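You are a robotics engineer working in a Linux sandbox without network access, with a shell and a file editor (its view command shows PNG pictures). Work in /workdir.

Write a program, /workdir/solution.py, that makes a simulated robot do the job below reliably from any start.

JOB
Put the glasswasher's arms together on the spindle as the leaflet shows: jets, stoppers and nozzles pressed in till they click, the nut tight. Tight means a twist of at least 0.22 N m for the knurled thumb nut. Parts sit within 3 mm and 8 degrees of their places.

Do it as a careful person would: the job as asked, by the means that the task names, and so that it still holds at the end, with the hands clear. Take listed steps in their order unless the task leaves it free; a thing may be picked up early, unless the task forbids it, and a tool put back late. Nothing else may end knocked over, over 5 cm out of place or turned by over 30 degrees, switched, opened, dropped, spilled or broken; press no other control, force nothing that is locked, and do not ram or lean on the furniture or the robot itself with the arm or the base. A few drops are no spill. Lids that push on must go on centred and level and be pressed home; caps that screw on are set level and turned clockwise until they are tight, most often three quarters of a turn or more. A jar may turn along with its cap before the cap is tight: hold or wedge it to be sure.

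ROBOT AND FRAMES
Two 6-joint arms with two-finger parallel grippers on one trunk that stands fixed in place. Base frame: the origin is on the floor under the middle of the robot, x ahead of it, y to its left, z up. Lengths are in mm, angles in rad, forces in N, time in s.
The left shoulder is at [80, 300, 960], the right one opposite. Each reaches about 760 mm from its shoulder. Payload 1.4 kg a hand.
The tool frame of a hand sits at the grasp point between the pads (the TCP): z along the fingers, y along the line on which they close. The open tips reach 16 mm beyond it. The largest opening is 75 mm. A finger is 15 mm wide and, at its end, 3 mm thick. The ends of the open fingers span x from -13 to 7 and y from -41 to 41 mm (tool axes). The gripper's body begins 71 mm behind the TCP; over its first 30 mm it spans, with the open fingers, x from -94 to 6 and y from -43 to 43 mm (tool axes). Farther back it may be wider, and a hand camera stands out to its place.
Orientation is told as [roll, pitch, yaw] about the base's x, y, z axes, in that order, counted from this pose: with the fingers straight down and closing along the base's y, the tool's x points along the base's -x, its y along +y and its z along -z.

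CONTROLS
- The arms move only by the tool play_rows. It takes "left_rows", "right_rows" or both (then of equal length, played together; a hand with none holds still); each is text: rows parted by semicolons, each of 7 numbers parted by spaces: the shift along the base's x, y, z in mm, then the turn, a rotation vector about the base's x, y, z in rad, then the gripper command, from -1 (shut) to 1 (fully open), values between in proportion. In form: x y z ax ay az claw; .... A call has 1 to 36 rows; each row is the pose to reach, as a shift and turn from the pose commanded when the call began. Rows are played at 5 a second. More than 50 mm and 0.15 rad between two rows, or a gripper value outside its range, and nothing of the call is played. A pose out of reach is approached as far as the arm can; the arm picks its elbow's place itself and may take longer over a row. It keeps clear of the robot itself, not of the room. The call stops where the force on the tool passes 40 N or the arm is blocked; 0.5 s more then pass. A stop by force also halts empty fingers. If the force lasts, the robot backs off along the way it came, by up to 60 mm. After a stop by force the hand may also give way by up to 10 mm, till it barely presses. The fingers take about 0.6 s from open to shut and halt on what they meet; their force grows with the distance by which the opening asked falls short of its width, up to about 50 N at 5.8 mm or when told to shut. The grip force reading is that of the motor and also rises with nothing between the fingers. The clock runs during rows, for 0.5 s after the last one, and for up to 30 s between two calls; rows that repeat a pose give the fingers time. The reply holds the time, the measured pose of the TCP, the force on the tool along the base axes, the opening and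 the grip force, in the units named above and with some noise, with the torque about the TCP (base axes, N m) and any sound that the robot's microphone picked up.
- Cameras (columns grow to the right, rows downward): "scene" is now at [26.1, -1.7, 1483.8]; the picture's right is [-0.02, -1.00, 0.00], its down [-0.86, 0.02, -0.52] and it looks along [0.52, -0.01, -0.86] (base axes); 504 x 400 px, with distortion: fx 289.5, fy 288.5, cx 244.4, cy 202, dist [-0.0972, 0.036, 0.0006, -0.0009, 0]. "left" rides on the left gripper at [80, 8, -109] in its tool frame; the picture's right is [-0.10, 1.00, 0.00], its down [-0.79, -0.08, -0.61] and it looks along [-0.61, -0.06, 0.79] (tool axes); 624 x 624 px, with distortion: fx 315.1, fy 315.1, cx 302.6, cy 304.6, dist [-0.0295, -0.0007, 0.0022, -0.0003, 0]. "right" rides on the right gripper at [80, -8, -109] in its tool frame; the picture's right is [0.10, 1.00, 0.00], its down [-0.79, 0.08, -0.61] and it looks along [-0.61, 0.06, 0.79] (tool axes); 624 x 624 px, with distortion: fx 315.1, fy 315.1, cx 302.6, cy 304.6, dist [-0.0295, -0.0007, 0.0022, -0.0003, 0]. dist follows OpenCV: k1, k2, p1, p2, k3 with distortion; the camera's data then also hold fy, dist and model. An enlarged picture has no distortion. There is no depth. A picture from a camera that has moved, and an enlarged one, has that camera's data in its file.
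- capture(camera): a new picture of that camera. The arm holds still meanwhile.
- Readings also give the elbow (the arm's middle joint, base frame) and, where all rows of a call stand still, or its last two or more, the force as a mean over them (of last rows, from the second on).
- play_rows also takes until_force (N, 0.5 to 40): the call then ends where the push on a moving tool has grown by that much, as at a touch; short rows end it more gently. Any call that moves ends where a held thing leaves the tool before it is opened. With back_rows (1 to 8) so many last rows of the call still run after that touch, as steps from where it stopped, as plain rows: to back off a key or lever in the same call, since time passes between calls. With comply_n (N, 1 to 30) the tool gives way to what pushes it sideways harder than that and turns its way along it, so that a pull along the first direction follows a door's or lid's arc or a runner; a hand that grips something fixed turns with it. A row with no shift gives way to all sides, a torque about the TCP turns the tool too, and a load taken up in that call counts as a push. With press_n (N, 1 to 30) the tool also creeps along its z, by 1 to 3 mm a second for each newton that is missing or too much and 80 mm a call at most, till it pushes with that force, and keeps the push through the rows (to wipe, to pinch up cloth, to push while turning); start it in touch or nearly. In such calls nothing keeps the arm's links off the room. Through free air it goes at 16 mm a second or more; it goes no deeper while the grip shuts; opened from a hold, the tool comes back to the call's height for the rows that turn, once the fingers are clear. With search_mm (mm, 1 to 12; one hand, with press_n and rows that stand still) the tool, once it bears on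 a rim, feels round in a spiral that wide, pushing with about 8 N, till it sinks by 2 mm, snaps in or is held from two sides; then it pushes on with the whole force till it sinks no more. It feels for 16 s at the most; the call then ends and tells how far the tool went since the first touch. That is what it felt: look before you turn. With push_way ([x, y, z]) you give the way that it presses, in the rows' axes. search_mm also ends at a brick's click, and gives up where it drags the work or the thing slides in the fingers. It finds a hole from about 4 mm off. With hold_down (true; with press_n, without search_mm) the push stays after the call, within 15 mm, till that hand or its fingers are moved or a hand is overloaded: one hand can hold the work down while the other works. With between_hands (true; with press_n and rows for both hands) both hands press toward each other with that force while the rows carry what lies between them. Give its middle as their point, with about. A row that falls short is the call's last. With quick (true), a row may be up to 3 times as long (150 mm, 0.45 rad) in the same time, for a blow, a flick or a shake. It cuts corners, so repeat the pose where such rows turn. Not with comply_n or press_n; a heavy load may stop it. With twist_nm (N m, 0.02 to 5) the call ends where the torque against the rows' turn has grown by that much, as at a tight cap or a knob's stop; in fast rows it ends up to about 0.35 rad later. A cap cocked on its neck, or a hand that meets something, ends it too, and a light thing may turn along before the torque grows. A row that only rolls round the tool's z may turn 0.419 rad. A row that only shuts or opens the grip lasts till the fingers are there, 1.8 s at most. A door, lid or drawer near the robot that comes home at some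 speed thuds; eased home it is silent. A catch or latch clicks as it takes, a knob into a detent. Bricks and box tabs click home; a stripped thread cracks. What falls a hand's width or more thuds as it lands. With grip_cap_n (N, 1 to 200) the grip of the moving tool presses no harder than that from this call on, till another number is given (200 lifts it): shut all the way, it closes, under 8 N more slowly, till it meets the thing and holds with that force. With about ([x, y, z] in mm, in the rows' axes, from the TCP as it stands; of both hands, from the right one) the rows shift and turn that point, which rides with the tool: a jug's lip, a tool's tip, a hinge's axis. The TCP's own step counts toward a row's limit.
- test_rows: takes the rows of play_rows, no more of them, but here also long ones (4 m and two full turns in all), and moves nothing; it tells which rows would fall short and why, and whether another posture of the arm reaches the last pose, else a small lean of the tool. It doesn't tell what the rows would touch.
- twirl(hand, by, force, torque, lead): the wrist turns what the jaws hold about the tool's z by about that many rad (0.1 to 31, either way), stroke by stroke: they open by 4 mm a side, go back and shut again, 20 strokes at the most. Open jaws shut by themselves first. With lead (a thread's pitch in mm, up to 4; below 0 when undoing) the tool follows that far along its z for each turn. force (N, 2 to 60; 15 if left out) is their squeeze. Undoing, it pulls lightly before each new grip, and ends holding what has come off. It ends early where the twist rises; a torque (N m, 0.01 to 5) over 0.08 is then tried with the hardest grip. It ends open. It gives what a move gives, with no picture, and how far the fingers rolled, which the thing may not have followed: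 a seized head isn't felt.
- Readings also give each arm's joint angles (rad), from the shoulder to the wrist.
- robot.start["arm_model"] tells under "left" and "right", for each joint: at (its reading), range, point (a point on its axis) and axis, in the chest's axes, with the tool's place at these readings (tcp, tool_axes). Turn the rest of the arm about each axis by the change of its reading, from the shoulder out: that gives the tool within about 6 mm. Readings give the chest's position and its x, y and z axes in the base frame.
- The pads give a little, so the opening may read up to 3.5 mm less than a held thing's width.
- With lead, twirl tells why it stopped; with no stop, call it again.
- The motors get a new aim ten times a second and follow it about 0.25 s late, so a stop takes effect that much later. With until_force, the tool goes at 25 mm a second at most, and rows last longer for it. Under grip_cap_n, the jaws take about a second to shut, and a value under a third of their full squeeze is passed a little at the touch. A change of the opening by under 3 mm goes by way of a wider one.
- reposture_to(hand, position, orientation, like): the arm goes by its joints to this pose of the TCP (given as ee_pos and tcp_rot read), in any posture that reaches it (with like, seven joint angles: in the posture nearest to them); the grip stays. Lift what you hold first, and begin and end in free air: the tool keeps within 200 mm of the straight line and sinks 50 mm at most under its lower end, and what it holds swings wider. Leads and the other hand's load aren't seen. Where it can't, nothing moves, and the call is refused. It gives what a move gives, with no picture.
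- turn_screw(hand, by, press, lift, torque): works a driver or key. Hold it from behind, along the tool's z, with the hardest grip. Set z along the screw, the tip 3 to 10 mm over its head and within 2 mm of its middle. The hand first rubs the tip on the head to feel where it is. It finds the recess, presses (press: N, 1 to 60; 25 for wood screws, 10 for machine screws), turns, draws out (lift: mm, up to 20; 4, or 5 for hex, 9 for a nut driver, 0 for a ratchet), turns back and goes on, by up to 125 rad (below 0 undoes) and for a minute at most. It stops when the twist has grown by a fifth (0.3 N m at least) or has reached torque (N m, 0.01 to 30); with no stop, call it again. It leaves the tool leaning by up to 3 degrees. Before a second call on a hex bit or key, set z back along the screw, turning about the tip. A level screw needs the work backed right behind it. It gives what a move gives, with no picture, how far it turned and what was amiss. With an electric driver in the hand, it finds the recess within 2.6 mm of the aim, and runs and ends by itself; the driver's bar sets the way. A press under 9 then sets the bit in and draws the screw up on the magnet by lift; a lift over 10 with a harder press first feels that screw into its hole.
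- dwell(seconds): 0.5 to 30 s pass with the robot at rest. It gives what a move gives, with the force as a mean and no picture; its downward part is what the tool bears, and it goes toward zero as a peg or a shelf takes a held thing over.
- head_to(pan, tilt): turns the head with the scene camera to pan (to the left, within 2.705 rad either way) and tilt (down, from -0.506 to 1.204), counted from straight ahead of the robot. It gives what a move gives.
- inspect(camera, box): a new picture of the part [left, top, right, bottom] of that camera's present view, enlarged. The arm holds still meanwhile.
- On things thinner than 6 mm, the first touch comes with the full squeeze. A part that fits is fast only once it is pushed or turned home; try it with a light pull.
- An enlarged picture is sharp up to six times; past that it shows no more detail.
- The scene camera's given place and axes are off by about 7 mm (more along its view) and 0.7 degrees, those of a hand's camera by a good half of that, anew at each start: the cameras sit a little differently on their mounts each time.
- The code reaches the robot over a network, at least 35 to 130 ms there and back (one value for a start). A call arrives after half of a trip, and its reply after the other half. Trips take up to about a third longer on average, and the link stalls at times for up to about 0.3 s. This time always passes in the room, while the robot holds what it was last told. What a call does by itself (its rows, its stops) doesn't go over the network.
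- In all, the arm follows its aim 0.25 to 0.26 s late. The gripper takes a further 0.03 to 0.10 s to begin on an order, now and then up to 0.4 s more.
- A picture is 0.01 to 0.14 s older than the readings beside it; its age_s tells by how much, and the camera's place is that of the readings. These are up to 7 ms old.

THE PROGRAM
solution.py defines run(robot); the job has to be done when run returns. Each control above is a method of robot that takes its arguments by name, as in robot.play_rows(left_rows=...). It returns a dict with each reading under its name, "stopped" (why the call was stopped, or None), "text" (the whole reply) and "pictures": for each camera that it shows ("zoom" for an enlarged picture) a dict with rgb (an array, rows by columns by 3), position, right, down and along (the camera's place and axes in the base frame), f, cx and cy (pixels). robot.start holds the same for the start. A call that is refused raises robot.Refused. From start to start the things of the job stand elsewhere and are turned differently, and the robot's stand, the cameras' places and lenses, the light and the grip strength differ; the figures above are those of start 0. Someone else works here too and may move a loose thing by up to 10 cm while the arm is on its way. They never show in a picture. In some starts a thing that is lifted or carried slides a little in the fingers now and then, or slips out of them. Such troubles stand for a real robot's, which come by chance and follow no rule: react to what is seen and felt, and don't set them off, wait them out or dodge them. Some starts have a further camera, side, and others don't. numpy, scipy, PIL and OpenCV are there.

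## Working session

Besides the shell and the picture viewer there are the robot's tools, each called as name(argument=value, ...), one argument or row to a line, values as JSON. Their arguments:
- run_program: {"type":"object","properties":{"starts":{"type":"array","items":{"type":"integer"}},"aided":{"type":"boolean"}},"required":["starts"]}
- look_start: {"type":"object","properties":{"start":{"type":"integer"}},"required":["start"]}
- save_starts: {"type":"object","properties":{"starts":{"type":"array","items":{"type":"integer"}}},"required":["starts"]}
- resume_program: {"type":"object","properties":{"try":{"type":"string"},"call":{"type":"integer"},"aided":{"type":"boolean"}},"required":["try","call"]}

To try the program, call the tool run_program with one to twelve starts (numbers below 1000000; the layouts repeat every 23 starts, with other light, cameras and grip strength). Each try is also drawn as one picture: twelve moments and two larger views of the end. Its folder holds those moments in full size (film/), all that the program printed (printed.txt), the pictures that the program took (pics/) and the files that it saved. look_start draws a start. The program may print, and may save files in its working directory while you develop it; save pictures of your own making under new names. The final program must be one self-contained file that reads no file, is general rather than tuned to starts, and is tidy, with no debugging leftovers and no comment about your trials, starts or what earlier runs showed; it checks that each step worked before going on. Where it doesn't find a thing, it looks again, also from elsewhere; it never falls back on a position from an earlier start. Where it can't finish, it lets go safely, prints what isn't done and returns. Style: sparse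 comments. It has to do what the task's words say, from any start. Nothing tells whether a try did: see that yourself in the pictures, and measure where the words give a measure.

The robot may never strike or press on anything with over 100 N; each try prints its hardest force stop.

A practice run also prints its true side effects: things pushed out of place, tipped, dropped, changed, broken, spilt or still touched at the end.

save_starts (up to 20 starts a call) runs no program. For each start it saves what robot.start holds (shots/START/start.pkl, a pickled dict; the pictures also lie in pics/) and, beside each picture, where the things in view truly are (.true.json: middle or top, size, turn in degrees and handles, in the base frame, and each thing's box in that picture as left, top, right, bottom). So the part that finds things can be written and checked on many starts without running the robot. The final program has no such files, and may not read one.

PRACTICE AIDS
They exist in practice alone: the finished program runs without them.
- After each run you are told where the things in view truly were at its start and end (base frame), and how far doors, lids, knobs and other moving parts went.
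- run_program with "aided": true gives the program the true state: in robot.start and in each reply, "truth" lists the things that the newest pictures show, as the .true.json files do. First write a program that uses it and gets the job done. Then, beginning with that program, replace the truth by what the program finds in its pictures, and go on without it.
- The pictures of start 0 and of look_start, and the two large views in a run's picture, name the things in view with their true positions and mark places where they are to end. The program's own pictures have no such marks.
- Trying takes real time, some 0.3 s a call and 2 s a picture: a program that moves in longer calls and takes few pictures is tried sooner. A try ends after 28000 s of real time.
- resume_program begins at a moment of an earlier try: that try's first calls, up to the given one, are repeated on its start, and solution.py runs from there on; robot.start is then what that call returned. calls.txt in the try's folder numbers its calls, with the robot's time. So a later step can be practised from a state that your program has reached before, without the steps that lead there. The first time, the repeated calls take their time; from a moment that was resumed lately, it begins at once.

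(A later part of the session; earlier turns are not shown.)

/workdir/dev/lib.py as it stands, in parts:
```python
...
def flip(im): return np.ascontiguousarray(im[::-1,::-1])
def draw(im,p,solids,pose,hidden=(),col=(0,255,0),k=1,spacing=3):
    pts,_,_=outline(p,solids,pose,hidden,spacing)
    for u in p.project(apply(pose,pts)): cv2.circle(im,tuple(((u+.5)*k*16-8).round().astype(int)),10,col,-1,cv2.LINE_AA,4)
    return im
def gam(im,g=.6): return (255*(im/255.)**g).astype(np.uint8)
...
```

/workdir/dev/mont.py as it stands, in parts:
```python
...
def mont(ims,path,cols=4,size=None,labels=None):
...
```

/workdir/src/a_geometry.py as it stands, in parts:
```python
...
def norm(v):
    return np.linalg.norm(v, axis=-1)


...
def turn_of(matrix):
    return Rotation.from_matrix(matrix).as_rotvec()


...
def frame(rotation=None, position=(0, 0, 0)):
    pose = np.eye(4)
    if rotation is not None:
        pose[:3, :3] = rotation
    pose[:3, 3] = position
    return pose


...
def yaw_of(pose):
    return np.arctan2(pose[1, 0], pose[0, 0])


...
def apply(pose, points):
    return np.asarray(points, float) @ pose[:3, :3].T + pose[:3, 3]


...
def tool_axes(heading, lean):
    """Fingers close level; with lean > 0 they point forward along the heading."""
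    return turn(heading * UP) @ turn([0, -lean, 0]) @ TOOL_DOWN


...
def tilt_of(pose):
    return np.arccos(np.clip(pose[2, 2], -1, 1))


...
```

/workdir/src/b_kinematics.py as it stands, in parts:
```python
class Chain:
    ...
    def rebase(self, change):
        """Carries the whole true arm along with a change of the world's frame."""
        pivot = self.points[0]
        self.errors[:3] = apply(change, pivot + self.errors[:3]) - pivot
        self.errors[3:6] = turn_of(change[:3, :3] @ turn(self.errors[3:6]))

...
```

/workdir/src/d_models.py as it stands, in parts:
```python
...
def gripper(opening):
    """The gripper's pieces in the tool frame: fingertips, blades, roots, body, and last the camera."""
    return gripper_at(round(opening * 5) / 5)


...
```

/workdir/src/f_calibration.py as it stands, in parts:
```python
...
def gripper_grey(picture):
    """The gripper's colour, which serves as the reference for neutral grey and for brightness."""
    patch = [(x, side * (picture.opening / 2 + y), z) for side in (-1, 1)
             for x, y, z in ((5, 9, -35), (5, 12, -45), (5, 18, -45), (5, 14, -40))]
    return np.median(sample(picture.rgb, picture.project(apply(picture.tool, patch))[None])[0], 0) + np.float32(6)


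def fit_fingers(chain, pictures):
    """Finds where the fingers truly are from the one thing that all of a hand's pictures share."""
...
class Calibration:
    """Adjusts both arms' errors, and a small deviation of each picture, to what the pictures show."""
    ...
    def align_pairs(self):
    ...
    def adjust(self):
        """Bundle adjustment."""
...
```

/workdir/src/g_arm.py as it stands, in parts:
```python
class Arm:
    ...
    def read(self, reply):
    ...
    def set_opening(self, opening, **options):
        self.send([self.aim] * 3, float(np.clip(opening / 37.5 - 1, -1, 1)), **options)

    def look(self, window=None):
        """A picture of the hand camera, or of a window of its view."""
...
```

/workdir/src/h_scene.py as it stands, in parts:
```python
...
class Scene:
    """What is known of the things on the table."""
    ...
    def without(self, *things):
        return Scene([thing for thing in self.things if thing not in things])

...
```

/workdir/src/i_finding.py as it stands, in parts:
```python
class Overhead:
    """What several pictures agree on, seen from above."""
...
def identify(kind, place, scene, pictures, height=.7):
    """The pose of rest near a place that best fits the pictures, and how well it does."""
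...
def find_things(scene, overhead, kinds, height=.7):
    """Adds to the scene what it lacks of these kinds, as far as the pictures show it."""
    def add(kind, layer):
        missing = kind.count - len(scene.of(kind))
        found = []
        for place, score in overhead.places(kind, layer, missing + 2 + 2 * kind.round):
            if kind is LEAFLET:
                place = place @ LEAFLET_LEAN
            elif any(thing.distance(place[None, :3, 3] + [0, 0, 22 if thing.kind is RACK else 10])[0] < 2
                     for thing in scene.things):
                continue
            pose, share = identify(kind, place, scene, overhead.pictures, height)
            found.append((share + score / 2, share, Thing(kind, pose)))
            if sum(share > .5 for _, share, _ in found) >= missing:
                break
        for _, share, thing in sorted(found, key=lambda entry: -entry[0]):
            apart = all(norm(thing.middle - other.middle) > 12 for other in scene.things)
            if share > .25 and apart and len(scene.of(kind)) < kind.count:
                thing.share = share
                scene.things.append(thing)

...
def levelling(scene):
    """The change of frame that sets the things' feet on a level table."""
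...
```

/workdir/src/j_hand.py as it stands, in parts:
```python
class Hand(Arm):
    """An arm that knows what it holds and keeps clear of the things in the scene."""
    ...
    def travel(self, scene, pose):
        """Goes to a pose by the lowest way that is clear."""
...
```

```bash
cd /workdir; cat dev/lib.py dev/t_find.py solution.py dev/mont.py; ls runs runs/018_start0 runs/019_start0 shots; ls start0/pics
```

```text
import glob,pickle,sys,os,time
sys.path.insert(0,'/workdir/dev')
for _f in sorted(glob.glob('/workdir/src/*.py')): exec(compile(open(_f).read(),_f,'exec'))
from mont import mont
np.set_printoptions(precision=2,suppress=True,linewidth=200)
def load_old(path):
    L=pickle.load(open(path+'/log.pkl','rb')); am=L[0]['read']['arm_model']
    chains={h:Chain(am[h],vec(0,0,960)) for h in SIDES}; P=[]; qp={h:np.array(am[h]['at'])[JOINTS] for h in SIDES}; pl={h:np.zeros(6) for h in SIDES}
    for l in L:
        h=l['hand']; q=np.array(l['read'][h+'_joint angles'])[JOINTS]
        pl[h]=np.clip(pl[h]+(q-qp[h])/.004,-1,1); qp[h]=q
        p=Picture(l['pic'],h,q,pl[h],l['read'][h+'_opening']); p.tag=l['tag']; chains[h].place(p); P.append(p)
    truth=list({(t['name'],tuple(t['centre'])):t for l in L for t in l['read'].get('truth',[])}.values())
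    return chains,P,truth
def revive(ds):
    out=[]
    for d in ds:
        p=Picture.__new__(Picture); p.__dict__.update(d); out.append(p)
    return out
def loadP(path): return revive(pickle.load(open(path,'rb')))
def flip(im): return np.ascontiguousarray(im[::-1,::-1])
def draw(im,p,solids,pose,hidden=(),col=(0,255,0),k=1,spacing=3):
    pts,_,_=outline(p,solids,pose,hidden,spacing)
    for u in p.project(apply(pose,pts)): cv2.circle(im,tuple(((u+.5)*k*16-8).round().astype(int)),10,col,-1,cv2.LINE_AA,4)
    return im
def gam(im,g=.6): return (255*(im/255.)**g).astype(np.uint8)
def load_run(path):
    S=pickle.load(open(path+'/S.pkl','rb')); am=S['start']['arm_model']
    chains={h:Chain(am[h],np.array(S['start']['chest position'])) for h in SIDES}
    P=loadP(path+'/P.pkl')
    truth=list({(t['name'],tuple(np.round(t['centre']))):t for t in S['truth']}.values())
    return chains,P,truth
exec(open('/workdir/dev/lib.py').read())
ALL=[STAND,RACK,LEAFLET,WASH,RINSE,BLUE,YELLOW,NOZZLE,SLEEVE,BUSH,NUT,STOPPER]
NAMES={'plastic wash arm':WASH,'spacer sleeve':SLEEVE,'steel rinse arm':RINSE,'bearing bush':BUSH,'knurled thumb nut':NUT,'yellow wash jet':YELLOW,'blue wash jet':BLUE,'end stopper':STOPPER,'red rinse nozzle':NOZZLE}
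def calibrated(path):
    f=path+'/cal.pkl'
    chains,P,truth=load_run(path)
    if not os.path.exists(f):
        S=[p for p in P if p.tag=='survey']
        c=Calibration(chains,S); c.align_pairs(); c.adjust()
        for h in chains:
            own=[p for p in S if p.side==h]; fit_fingers(chains[h],own)
            w=np.median([gripper_grey(p) for p in own],0)
            for p in own: p.white=w; p.tool=p.tool@chains[h].grip
        pickle.dump(({h:c.__dict__ for h,c in chains.items()},[p.__dict__ for p in S]),open(f,'wb'))
    cs,S=pickle.load(open(f,'rb'))
    for h in chains: chains[h].__dict__.update(cs[h])
    return chains,revive(S),truth
if __name__=='__main__':
  for path in sys.argv[1:]:
    chains,S,truth=calibrated(path)
    t=time.process_time(); scene=Scene(); find_things(scene,Overhead(S),ALL,3.); L=levelling(scene)
    print(path,'cpu',round(time.process_time()-t,1),'level',(apply(L,[500,0,740])-[500,0,740]),turn_of(L[:3,:3])/DEG)
    for th in scene.things[1:]: th.pose=L@th.pose
    for p in S: p.pose=L@p.pose; p.tool=L@p.tool
    for th in scene.things[1:]:
        th.pose,th.share=identify(th.kind,th.pose,scene.without(th),S)
        c=[t for t in truth if NAMES.get(t['name']) is th.kind]; c=min(c,key=lambda t:norm(t['centre']-th.middle)) if c else None
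        print(f'{th.kind.name:11s}',th.pose[:3,3].round(1),'yaw',round(yaw_of(th.pose)/DEG,1),'tilt',round(tilt_of(th.pose)/DEG),'share',round(th.share,2),(th.middle-c['centre']).round(1) if c else '',c['tilt'] if c else '')
    print(round(time.process_time()-t,1),'missing',[(k.name,k.count-len(scene.of(k))) for k in ALL if len(scene.of(k))<k.count])
exec(open('/workdir/dev/lib.py').read())
def run(robot):
    S=pickle.load(open('/workdir/runs/018_start0/S.pkl','rb'))['start']
    for k in('arm_model','chest position'): robot.start[k]=S[k]
    cs,_=pickle.load(open('/workdir/dev/c0.pkl','rb'))
    A={h:Arm(robot,h) for h in SIDES}; P=[]; log=open('log.txt','w')
    for h in A: A[h].chain.__dict__.update(cs[h]); A[h].lost=True; A[h].resync(); print('resync',A[h].lost,(A[h].aim-A[h].q)*1000,file=log)
    def go(h,goal):
        a=A[h]; q=a.chain.reach(goal)
        if q is None: print('unreach',h,goal[:3,3],file=log); return False
        a.follow([q]); return True
    def up(h):
        a=A[h]; p=a.pose
        if p[2,3]<930:
            for back in (0,30,60,100):
                g=p.copy(); g[2,3]=935; g[:2,3]-=back*unit(p[:2,3]-a.chain.shoulder[:2])
                if a.chain.reach(g) is not None: return go(h,g)
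    def view(h,target,head,lean,back,zooms,tag):
        R=tool_axes(head*DEG,lean*DEG); goal=frame(R,np.array(target)-R@vec(20,0,back))
        if A[h].chain.reach(goal) is None: print('unreach',tag,head,lean,file=log); return
        up(h)
        if goal[2,3]<930:
            for b in (0,30,60,100):
                g=goal.copy(); g[2,3]=935; g[:2,3]-=b*unit(goal[:2,3]-A[h].chain.shoulder[:2])
                if A[h].chain.reach(g) is not None: go(h,g); break
        go(h,goal); p=A[h].look(); p.tag=tag; P.append(p.__dict__)
        for name,pt,r in zooms:
            c=p.project(pt); w=max(52,r*p.f/p.local(pt)[2]); c=np.clip(c,w,623-w)
            z=A[h].look([int(v) for v in (*(c-w),*(c+w))]); z.tag=name; P.append(z.__dict__)
    st=vec(543,-46,0)
    Z=[('spindle',st+[0,0,850],30),('boss',st+[0,0,760],40)]
    post=[('post',st+[-88,0,825],30)]; post2=[('post2',st+[88,0,825],30)]; cr=[('cradle',st+[0,-133,770],40)]; cl=[('cradle2',st+[0,133,770],40)]
    view('right',st+[-30,0,830],0,40,170,Z+post+post2,'stand')
    view('right',st+[0,-40,830],80,40,170,Z+post+post2+cr,'stand')
    view('right',st+[0,-133,780],85,40,110,cr,'stand')
    view('right',st+[0,-133,780],10,25,110,cr+[('nut',vec(637,-154,750),25)],'stand')
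    view('right',st+[-88,0,820],30,5,110,post+Z,'stand')
    view('right',vec(637,-154,750),10,35,110,[('nut',vec(637,-154,750),25)],'nut')
    view('right',vec(456,-215,750),-10,40,70,[('stopper',vec(456,-215,750),15),('blue',vec(500,-251,751),15)],'small')
    view('right',vec(386,-470,751),-90,45,70,[('blue',vec(386,-470,751),15),('stopper',vec(482,-530,750),15)],'small')
    view('right',vec(340,-247,751),90,45,60,[('red',vec(340,-247,751),15)],'small')
    view('right',vec(340,-247,751),20,-15,60,[('red',vec(340,-247,751),15),('blue',vec(359,-331,751),15)],'small')
    view('right',vec(630,-450,751),0,40,90,[('yellow',vec(621,-497,751),15),('yellow',vec(639,-393,751),15)],'small')
    view('right',vec(520,-370,760),0,0,130,[('rack',vec(520,-370,760),70)],'rack')
    up('right'); go('right',frame(tool_axes(0,0),[250,-480,1000]))
    w=level(vec(500,152,760),8*DEG); W=[('wash',apply(w,[x,0,0]),45) for x in(-125,-60,0,60,125)]
    view('left',vec(490,152,760),-10,0,130,W,'wash')
    view('left',vec(500,152,760),-82,42,120,W,'wash')
    view('left',vec(370,135,760),-85,45,70,W[:2],'wash')
    w=level(vec(628,362,755),77*DEG); W=[('rinse',apply(w,[x,0,0]),40) for x in(-105,-55,0,55,105)]
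    view('left',vec(628,362,755),-13,42,110,W,'rinse')
    view('left',vec(628,362,755),-5,25,110,W,'rinse')
    view('left',vec(511,376,746),0,45,70,[('bush',vec(511,376,746),22)],'bush')
    view('left',vec(511,376,746),0,0,70,[('bush',vec(511,376,746),22)],'bush')
    view('left',vec(440,445,755),20,45,70,[('sleeve',vec(440,445,755),22)],'sleeve')
    view('left',vec(440,445,755),20,-10,70,[('sleeve',vec(440,445,755),22)],'sleeve')
    view('left',st+[0,40,830],-80,40,170,Z+post+post2+cl,'stand')
    up('left')
    pickle.dump(P,open('P.pkl','wb'))
import numpy as np, cv2
def mont(ims,path,cols=4,size=None,labels=None):
    ims=[np.ascontiguousarray(i if i.ndim==3 else np.dstack([i]*3)).astype(np.uint8) for i in ims]
    if size: ims=[cv2.resize(i,(size,int(size*i.shape[0]/i.shape[1])),interpolation=cv2.INTER_AREA if size<i.shape[1] else cv2.INTER_CUBIC) for i in ims]
    h=max(i.shape[0] for i in ims); w=max(i.shape[1] for i in ims); cols=min(cols,len(ims)); rows=-(-len(ims)//cols)
    W=np.zeros((rows*h,cols*w,3),np.uint8)
    for k,i in enumerate(ims):
        i=i.copy(); cv2.putText(i,str(labels[k] if labels is not None else k),(3,14),0,.5,(255,255,0),1)
        W[k//cols*h:k//cols*h+i.shape[0],k%cols*w:k%cols*w+i.shape[1]]=i
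    cv2.imwrite(path,W[...,::-1])
runs:
002_start1
003_start0
004_start0
005_start0
006_start0
007_start0
008_start0
008_start3
009_start0
010_start13
010_start15
010_start18
010_start5
010_start9
011_start15
012_start15
013_start15
014_start15
015_start15
016_start15
017_start0
018_start0
018_start11
018_start17
019_start0

runs/018_start0:
P.pkl
S.pkl
cal.pkl
calls.txt
film
film.png
log.txt
pics
printed.txt
solution.py

runs/019_start0:
P.pkl
calls.txt
film
film.png
log.txt
pics
printed.txt
solution.py

shots:
0
1
10
11
12
13
14
15
16
17
18
19
2
3
4
5
6
7
8
9
000_left.json
000_left.png
000_right.json
000_right.png
000_scene.json
000_scene.png
```

View /workdir/start0/pics/000_scene.png

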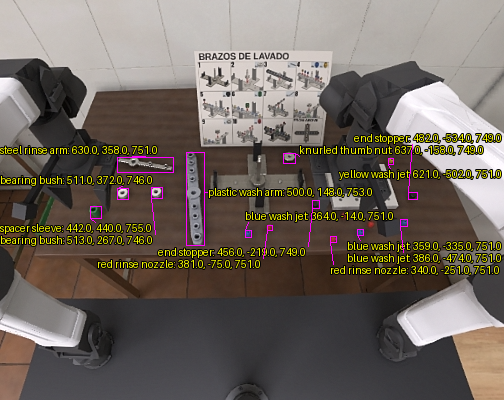

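```bash
cd /workdir; cat runs/018_start0/solution.py; cat runs/018_start0/printed.txt | head -50; cat runs/018_start0/calls.txt | head -10; python dev/t_find.py runs/018_start0
```

```text
exec(open('/workdir/dev/lib.py').read())
POSES=[(300,330,990,0,-5),(290,510,980,25,0),(390,580,960,50,10),(450,560,960,-30,20),(500,480,950,10,22),(520,330,960,-5,20),(470,400,920,-75,30),(380,300,930,-100,-10),(450,230,940,65,5),(510,170,960,-25,25),(480,80,950,-70,30),(400,60,950,15,20),(310,110,970,-20,-5)]
def run(robot):
    A={h:Arm(robot,h) for h in SIDES}; P=[]; log=open('log.txt','w'); truth=[]
    def go(h,pos,head,lean,**k):
        a=A[h]; goal=frame(tool_axes(head*DEG,lean*DEG),pos); q=a.chain.reach(goal)
        if q is None: print('unreach',h,pos,file=log); return False
        a.follow([q],**k); print(h,pos,gap(a.pose,goal)[:3],(a.q-q)*1000,file=log); return True
    def shot(h,tag,w=None):
        p=A[h].look(w); p.tag=tag; P.append(p.__dict__)
    for h,sg in SIDES.items(): go(h,[250,sg*480,1000],0,0)
    for h,sg in SIDES.items():
        for k,(x,y,z,head,lean) in enumerate(POSES):
            if go(h,[x,sg*y,z],sg*head,lean):
                shot(h,'survey'); truth+=A[h].reply.get('truth',[])
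                if k in (2,7): A[h].wait(.5); shot(h,'again'); truth+=A[h].reply.get('truth',[])
        go(h,[250,sg*480,1000],0,0)
    pickle.dump(P,open('P.pkl','wb'))
    pickle.dump(dict(start={k:v for k,v in robot.start.items() if k!='pictures'},truth=truth),open('S.pkl','wb'))
1 3.5 s play_rows
2 6.2 s play_rows
3 8.8 s play_rows
4 8.9 s capture
5 11.8 s play_rows
6 11.8 s capture
7 14.5 s play_rows
8 14.5 s capture
9 15.6 s dwell
10 15.7 s capture
runs/018_start0 cpu 32.4 level [ 0.   -0.   -0.79] [-0.01 -0.13  0.  ]
stand       [544.  -45.3 740.1] yaw 0.3 tilt 0 share 0.73  
rack        [ 520.8 -365.3  739.3] yaw 0.3 tilt 0 share 0.91  
leaflet     [698.9 -64.5 740.7] yaw -1.6 tilt 30 share 0.67  
wash arm    [497.3 152.1 740.1] yaw 8.1 tilt 0 share 0.82 [-2.7  4.1  0.1] 0
rinse arm   [626.4 363.2 739.7] yaw 77.5 tilt 0 share 0.62 [-3.7  5.2  0.2] 0
blue jet    [ 387.3 -470.   740.1] yaw -0.0 tilt 0 share 0.87 [ 1.2  4.  -0.3] 0
blue jet    [362.8 -10.7 740.7] yaw 0.0 tilt 0 share 0.82 [-1.2  3.3  0.2] 0
blue jet    [ 500.3 -251.7  740.1] yaw 0.0 tilt 0 share 0.85 [ 0.3  4.3 -0.4] 0
blue jet    [ 359.7 -331.3  740.1] yaw -0.0 tilt 0 share 0.82 [ 0.7  3.7 -0.4] 0
yellow jet  [ 622.4 -496.7  739.9] yaw 0.0 tilt 0 share 0.9 [ 1.4  5.3 -0.5] 0
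yellow jet  [ 639.7 -392.8  740.1] yaw 0.0 tilt 0 share 0.85 [ 0.7  5.2 -0.4] 0
nozzle      [ 415.7 -293.8  740. ] yaw 0.0 tilt 0 share 0.82 [ 75.7 -42.8  -0.5] 0
nozzle      [ 340.5 -247.5  739.9] yaw -0.0 tilt 0 share 0.79 [ 0.5  3.5 -0.6] 0
nozzle      [ 384.6 -368.2  740.3] yaw 0.0 tilt 0 share 0.82 [  44.6 -117.2   -0.2] 0
nozzle      [380.1 -71.  740. ] yaw -0.0 tilt 0 share 0.73 [-1.   4.  -0.5] 0
sleeve      [438.2 444.9 739.9] yaw -0.0 tilt 0 share 0.82 [-3.8  4.9 -0.1] 0
bush        [507.6 377.3 740.1] yaw 0.0 tilt 0 share 0.93 [-3.4  5.3  0.1] 0
bush        [509.9 271.7 740.2] yaw 0.0 tilt 0 share 0.92 [-3.1  4.7  0.2] 0
nut         [ 636.9 -152.3  740.5] yaw -0.0 tilt 0 share 0.78 [-0.2  5.7  0.5] 0
stopper     [ 483.5 -529.5  739.5] yaw -0.0 tilt 0 share 0.81 [ 1.5  4.5 -0.1] 0
stopper     [ 456.  -214.8  739.8] yaw 0.0 tilt 0 share 0.8 [0.  4.2 0.2] 0
42.9 missing []
```

```bash
cd /workdir; ls runs/002_start1/pics runs/003_start0/pics runs/004_start0/pics 2>/dev/null | head -60; ls pics; python - <<'E'
import json,glob,collections
S=collections.defaultdict(set)
for f in glob.glob('shots/*/pics/*.true.json'):
    d=json.load(open(f))
    for t in (d['things'] if isinstance(d,dict) and 'things' in d else d):
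        if t.get('tilt',0)==0: S[t['name']].add(tuple(t['size']))
for k,v in S.items(): print(k,v)
print(open(glob.glob('shots/0/pics/*scene.true.json')[0]).read()[:700])
E
```

```text
runs/002_start1/pics:
000_left.json
000_left.png
000_right.json
000_right.png
000_scene.json
000_scene.png
000_side.json
000_side.png

runs/003_start0/pics:
000_left.json
000_left.png
000_right.json
000_right.png
000_scene.json
000_scene.png
001_zoom.json
001_zoom.png
002_zoom.json
002_zoom.png

runs/004_start0/pics:
000_left.json
000_left.png
000_right.json
000_right.png
000_scene.json
000_scene.png
001_zoom.json
001_zoom.png
002_zoom.json
002_zoom.png
003_zoom.json
003_zoom.png
004_zoom.json
004_zoom.png
005_zoom.json
005_zoom.png
006_zoom.json
006_zoom.png
007_zoom.json
007_zoom.png
008_zoom.json
008_zoom.png
m.png
plastic wash arm {(334.0, 44.0, 26.0)}
spacer sleeve {(25.0, 25.0, 30.0)}
steel rinse arm {(270.0, 34.0, 23.0)}
bearing bush {(32.0, 32.0, 12.0)}
knurled thumb nut {(35.0, 35.0, 19.0)}
yellow wash jet {(16.0, 16.0, 22.0)}
blue wash jet {(16.0, 16.0, 22.0)}
end stopper {(21.0, 21.0, 19.0)}
red rinse nozzle {(14.0, 14.0, 22.0)}
{"time_s": 0.0, "things": [{"name": "plastic wash arm", "centre": [500.0, 148.0, 753.0], "size": [334.0, 44.0, 26.0], "yaw": 8.0, "tilt": 0, "foot_top_z": [740.0, 766.0], "box": [186, 152, 204, 245]}, {"name": "spacer sleeve", "centre": [442.0, 440.0, 755.0], "size": [25.0, 25.0, 30.0], "yaw": -74.0, "tilt": 0, "foot_top_z": [740.0, 770.0], "box": [90, 206, 101, 218]}, {"name": "steel rinse arm", "centre": [630.0, 358.0, 751.0], "size": [270.0, 34.0, 23.0], "yaw": 77.0, "tilt": 0, "foot_top_z": [740.0, 763.0], "box": [117, 157, 173, 172]}, {"name": "bearing bush", "centre": [511.0, 372.0, 746.0], "size": [32.0, 32.0, 12.0], "yaw": -94.0, "tilt": 0, "foot_top_z":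 [740.0, 752.0], "box": [117, 
```

View /workdir/runs/003_start0/pics/001_zoom.png

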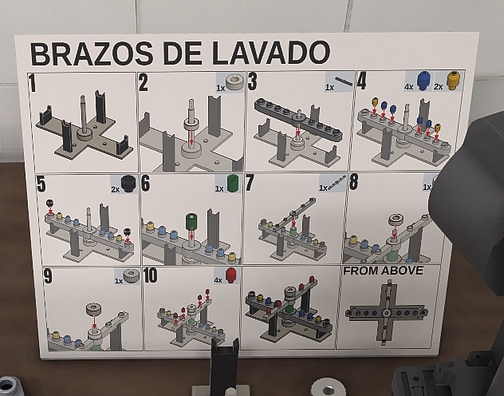

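View /workdir/runs/004_start0/pics/m.png

```text
The path /workdir/runs/004_start0/pics/m.png does not exist. Please provide a valid path.
```

```bash
cd /workdir; python - <<'E'
exec(open('/workdir/dev/lib.py').read())
import json
ims=[];lab=[]
for s in range(20):
    im=cv2.imread(f'shots/{s}/pics/000_scene.png')[...,::-1]
    d=json.load(open(f'shots/{s}/pics/000_scene.json'))
    ims.append(im[20:190,130:400]); lab.append(s)
mont(ims,'/tmp/m.png',cols=4,size=480,labels=lab)
E
```

```text
(no output)
```

View /tmp/m.png

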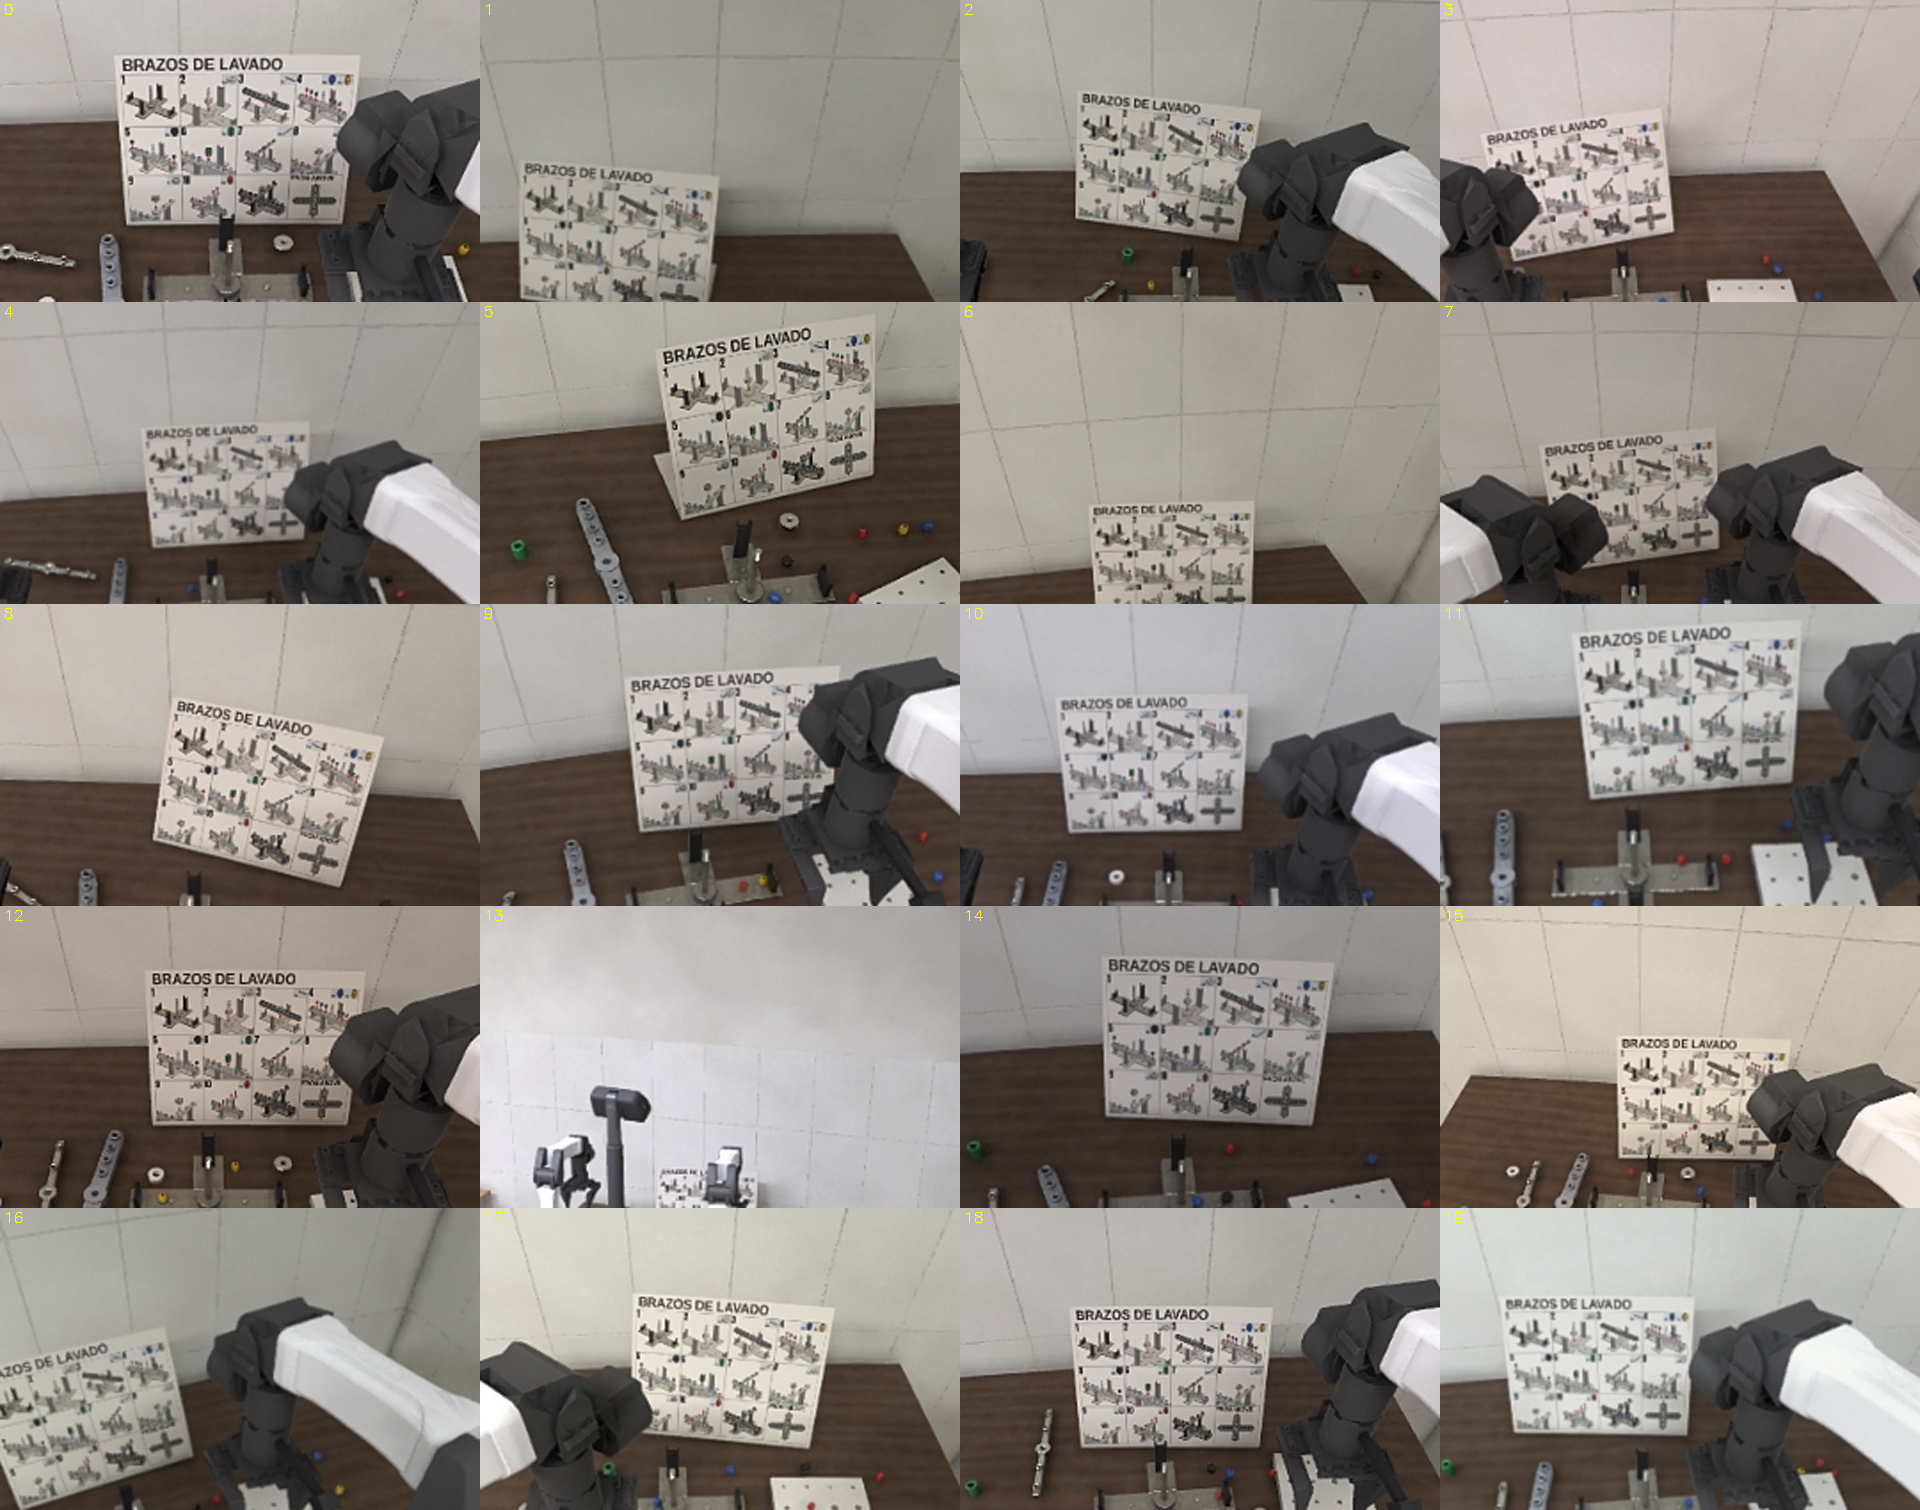

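```bash
cd /workdir; python - <<'E'
import json,glob,collections
for s in range(20):
    T={}
    for f in glob.glob(f'shots/{s}/pics/*.true.json'):
        d=json.load(open(f))
        for t in d['things']: T[(t['name'],tuple(t['centre']))]=t
    c=collections.Counter(k[0] for k in T)
    print(s,len(T),[ (k[0][:12],k[1],t['yaw']) for k,t in T.items() if not any(w in k[0] for w in('jet','nozzle','stopper','bush','sleeve','nut')) or 'holder' in k[0]])
print([k for k in d if k!='things'])
E
```

```text
0 16 [('plastic wash', (500.0, 148.0, 753.0), 8.0), ('steel rinse ', (630.0, 358.0, 751.0), 77.0)]
1 16 [('plastic wash', (528.0, 250.0, 753.0), -20.0), ('steel rinse ', (499.0, 371.0, 751.0), -1.0)]
2 16 [('plastic wash', (521.0, 443.0, 753.0), 0.0), ('steel rinse ', (507.0, 206.0, 751.0), -44.0)]
3 16 [('plastic wash', (555.0, 251.0, 753.0), 1.0), ('steel rinse ', (587.0, 337.0, 751.0), 6.0)]
4 16 [('plastic wash', (557.0, 188.0, 753.0), -2.0), ('steel rinse ', (708.0, 376.0, 751.0), -107.0)]
5 16 [('plastic wash', (589.0, 39.0, 753.0), -166.0), ('steel rinse ', (441.0, 142.0, 751.0), 179.0)]
6 16 [('plastic wash', (599.0, 205.0, 753.0), 6.0), ('steel rinse ', (627.0, 284.0, 751.0), 3.0)]
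7 16 [('plastic wash', (525.0, 235.0, 753.0), 0.0), ('steel rinse ', (482.0, 312.0, 751.0), 175.0)]
8 16 [('plastic wash', (539.0, 242.0, 753.0), 13.0), ('steel rinse ', (670.0, 464.0, 751.0), -123.0)]
9 16 [('plastic wash', (562.0, 79.0, 753.0), 5.0), ('steel rinse ', (493.0, 263.0, 751.0), 159.0)]
10 16 [('plastic wash', (513.0, 252.0, 753.0), -2.0), ('steel rinse ', (498.0, 327.0, 751.0), 2.0)]
11 16 [('plastic wash', (550.0, 238.0, 753.0), -175.0), ('steel rinse ', (545.0, 352.0, 751.0), 15.0)]
12 16 [('plastic wash', (552.0, 214.0, 753.0), 172.0), ('steel rinse ', (558.0, 308.0, 751.0), -1.0)]
13 16 [('plastic wash', (525.0, 155.0, 753.0), -165.0), ('steel rinse ', (656.0, 272.0, 751.0), -8.0)]
14 16 [('plastic wash', (493.0, 145.0, 753.0), -160.0), ('steel rinse ', (472.0, 280.0, 751.0), 6.0)]
15 16 [('plastic wash', (527.0, 254.0, 753.0), -6.0), ('steel rinse ', (523.0, 358.0, 751.0), 0.0)]
16 16 [('plastic wash', (539.0, 77.0, 753.0), 19.0), ('steel rinse ', (590.0, 216.0, 751.0), -1.0)]
17 16 [('plastic wash', (342.0, 66.0, 753.0), -88.0), ('steel rinse ', (547.0, 307.0, 751.0), -16.0)]
18 16 [('plastic wash', (383.0, -3.0, 753.0), -93.0), ('steel rinse ', (717.0, 218.0, 751.0), 177.0)]
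19 16 [('plastic wash', (524.0, 182.0, 753.0), -6.0), ('steel rinse ', (508.0, 257.0, 751.0), 0.0)]
['time_s']
```

```bash
cd /workdir; cat > src/l_watch.py <<'E'


FIXTURES = [STAND, RACK, LEAFLET]
PARTS = [WASH, RINSE, BLUE, YELLOW, NOZZLE, SLEEVE, BUSH, NUT, STOPPER]
# The left hand's viewpoints (x, y, z, heading and lean in degrees); the right hand's mirror them.
VIEWPOINTS = [(300, 330, 990, 0, -5), (290, 510, 980, 25, 0), (390, 580, 960, 50, 10), (450, 560, 960, -30, 20),
              (500, 480, 950, 10, 22), (520, 330, 960, -5, 20), (470, 400, 920, -75, 30), (380, 300, 930, -100, -10),
              (450, 230, 940, 65, 5), (510, 170, 960, -25, 25), (480, 80, 950, -70, 30), (400, 60, 950, 15, 20),
              (310, 110, 970, -20, -5)]


class Watch:
    """Both hands, and what their cameras tell of the table."""

    def __init__(self, robot):
        self.hands = [Hand(robot, side) for side in SIDES]
        self.scene = Scene()

    @property
    def stand(self):
        return self.scene.of(STAND)[0]

    def lacking(self, kinds=PARTS):
        return [kind for kind in kinds if len(self.scene.of(kind)) < kind.count]

    def park(self, hand):
        if norm(gap(hand.pose, hand.home)[:3]) > 40:
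            hand.travel(self.scene, hand.home)

    def take_turn(self, hand):
        for other in self.hands:
            if other is not hand:
                self.park(other)

    def photograph(self, hand, poses):
        self.take_turn(hand)
        hand.set_opening(75)
        pictures = []
        for pose in poses:
            try:
                hand.travel(self.scene, pose)
            except Trouble:
                continue
            pictures.append(hand.look())
        return pictures

    def tour(self, shift=(0, 0, 0), swing=0):
        """Pictures of the whole table."""
        pictures = []
        for hand in self.hands:
            sign = SIDES[hand.side]
            poses = [frame(tool_axes(sign * (heading + swing) * DEG, lean * DEG), (vec(x, y, z) + shift) * [1, sign, 1])
                     for x, y, z, heading, lean in VIEWPOINTS]
            pictures += self.photograph(hand, poses)
        return pictures

    def survey(self):
        pictures = self.tour()
        calibration = Calibration({hand.side: hand.chain for hand in self.hands}, pictures)
        calibration.align_pairs()
        calibration.adjust()
        for hand in self.hands:
            own = [picture for picture in pictures if picture.side == hand.side]
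            share = fit_fingers(hand.chain, own)
            note("fingers", hand.side, len(own), share, gap(hand.chain.grip, np.eye(4)))  #dev
            white = np.median([gripper_grey(picture) for picture in own], 0)
            for picture in own:
                picture.white, picture.tool = white, picture.tool @ hand.chain.grip
            hand.lens = own[0]
        find_things(self.scene, Overhead(pictures), FIXTURES + PARTS, 3.)
        change = levelling(self.scene)
        note("levelling", apply(change, [500, 0, 740]) - [500, 0, 740], turn_of(change[:3, :3]) / DEG)  #dev
        for hand in self.hands:
            hand.chain.rebase(change)
        for picture in pictures:
            picture.pose, picture.tool = change @ picture.pose, change @ picture.tool
        for thing in self.scene.things[1:]:
            thing.pose = change @ thing.pose
        for thing in self.scene.things[1:]:
            thing.pose, share = identify(thing.kind, thing.pose, self.scene.without(thing), pictures)
            note("found", thing, share)  #dev
        keep("survey", pictures)  #dev
E
python - <<'E'
import re
p='/workdir/src/f_calibration.py'; s=open(p).read()
p='/workdir/src/i_finding.py'; s=open(p).read()
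s=s.replace("                thing.share = share\n","                thing.share = share  #dev\n"); open(p,'w').write(s)
E
cat > dev/harness.py <<'E'
# dev harness: logging, call counting, checkpoints
import hashlib,io,traceback
LOG=[None]; SPY=[None]; COUNT=[0]
def fmt(x):
    if isinstance(x,Thing): return f"{x.kind.name}@{x.pose[:3,3].round(1)} yaw{yaw_of(x.pose)/DEG:.1f} tilt{tilt_of(x.pose)/DEG:.1f}"
    if isinstance(x,np.ndarray) and x.shape==(4,4):
        return f"T{x[:3,3].round(1)} h{np.arctan2(-x[0,1],x[1,1])/DEG:.0f} l{np.arctan2(-x[2,0],-x[2,2])/DEG:.0f}"
    if isinstance(x,(float,np.floating)): return f"{x:.2f}"
    return str(x)
def note(*a):
    line=f"[{SPY[0].n if SPY[0] else 0} c{time.process_time():.0f}] "+" ".join(map(fmt,a))
    if LOG[0]: print(line,file=LOG[0],flush=True)
    else: print(line)
class Spy:
    def __init__(s,robot,n=0): s.r=robot; s.n=n; s.start=robot.start; s.Refused=robot.Refused; s.last=None
    def __getattr__(s,name):
        f=getattr(s.r,name)
        def g(**k):
            try: out=f(**k)
            except s.Refused as e:
                note('REFUSED',name,e); raise
            s.n+=1
            if 'truth' in out: s.truth=out['truth']
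            if name not in('capture','inspect'):
                odd={k:v for k,v in out.items() if not k.startswith(('left_','right_','chest','head')) and k not in('t','text','pictures','truth') and v}
                if odd: note('  reply',name,odd)
                s.last=out
            return out
        return g
def _names(): return {id(v):k for k,v in globals().items() if isinstance(v,(type,Kind)) and (isinstance(v,Kind) or v.__module__ in('builtins',globals().get('__name__')) and k[0].isupper())}
class _P(pickle.Pickler):
    def persistent_id(s,o):
        if isinstance(o,Spy): return ('robot',)
        if id(o) in s.names: return ('name',s.names[id(o)])
        if isinstance(o,np.ndarray) and o.dtype==np.uint8 and o.size>1e5:
            f=os.path.abspath('arr/'+hashlib.md5(o.tobytes()).hexdigest()+'.png'); os.makedirs('arr',exist_ok=True)
            if not os.path.exists(f): cv2.imwrite(f,o,[cv2.IMWRITE_PNG_COMPRESSION,1])
            return ('arr',f)
class _U(pickle.Unpickler):
    def persistent_load(s,p):
        return SPY[0] if p[0]=='robot' else globals()[p[1]] if p[0]=='name' else cv2.imread(p[1])
def keep(tag,obj):
    if not LOG[0]: return
    os.makedirs('keep',exist_ok=True); p=_P(open(f'keep/{SPY[0].n:04d}_{tag}.pkl','wb')); p.names=_names(); p.dump(obj)
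def fetch(path): return _U(open(sorted(glob.glob(path))[-1],'rb')).load()
def show(tag,picture,*things,text=''):
    if not LOG[0]: return
    im=gam(picture.rgb,.7).copy()
    for k,(solids,pose) in enumerate(things): draw(im,picture,solids,pose,[(gripper(picture.opening)[:-2],picture.tool)],[(0,255,0),(255,0,255),(0,255,255)][k%3],spacing=7)
    im=flip(im); cv2.putText(im,f'{SPY[0].n} {tag} {text}',(4,18),0,.6,(255,255,0),2)
    os.makedirs('dbg',exist_ok=True); COUNT[0]+=1; cv2.imwrite(f'dbg/{SPY[0].n:04d}_{COUNT[0]%100:02d}_{tag}.jpg',im[...,::-1])
def begin(robot,checkpoint=None):
    LOG[0]=open('log.txt','w'); n=int(os.path.basename(sorted(glob.glob(checkpoint))[-1])[:4]) if checkpoint else 0
    SPY[0]=Spy(robot,n)
    return fetch(checkpoint) if checkpoint else SPY[0]
E
cat >> dev/lib.py <<'E'
exec(compile(open('/workdir/dev/harness.py').read(),'/workdir/dev/harness.py','exec'))
E
cat > solution.py <<'E'
exec(open('/workdir/dev/lib.py').read())
def run(robot):
    w=Watch(begin(robot)); w.survey(); note('lacking',[k.name for k in w.lacking(FIXTURES+PARTS)]); keep('watch',w)
E
python - <<'E'
exec(open('/workdir/dev/lib.py').read())
print(sorted(_names().values()))
E
```

```text
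['Arm', 'BLUE', 'BUSH', 'Calibration', 'Chain', 'Goal', 'Grasp', 'Hand', 'Kind', 'LEAFLET', 'NOZZLE', 'NUT', 'Overhead', 'PLATFORM', 'Picture', 'Planner', 'RACK', 'RINSE', 'SLEEVE', 'STAND', 'STOPPER', 'Scene', 'Solid', 'Spy', 'Thing', 'Trouble', 'WASH', 'Watch', 'YELLOW']
```

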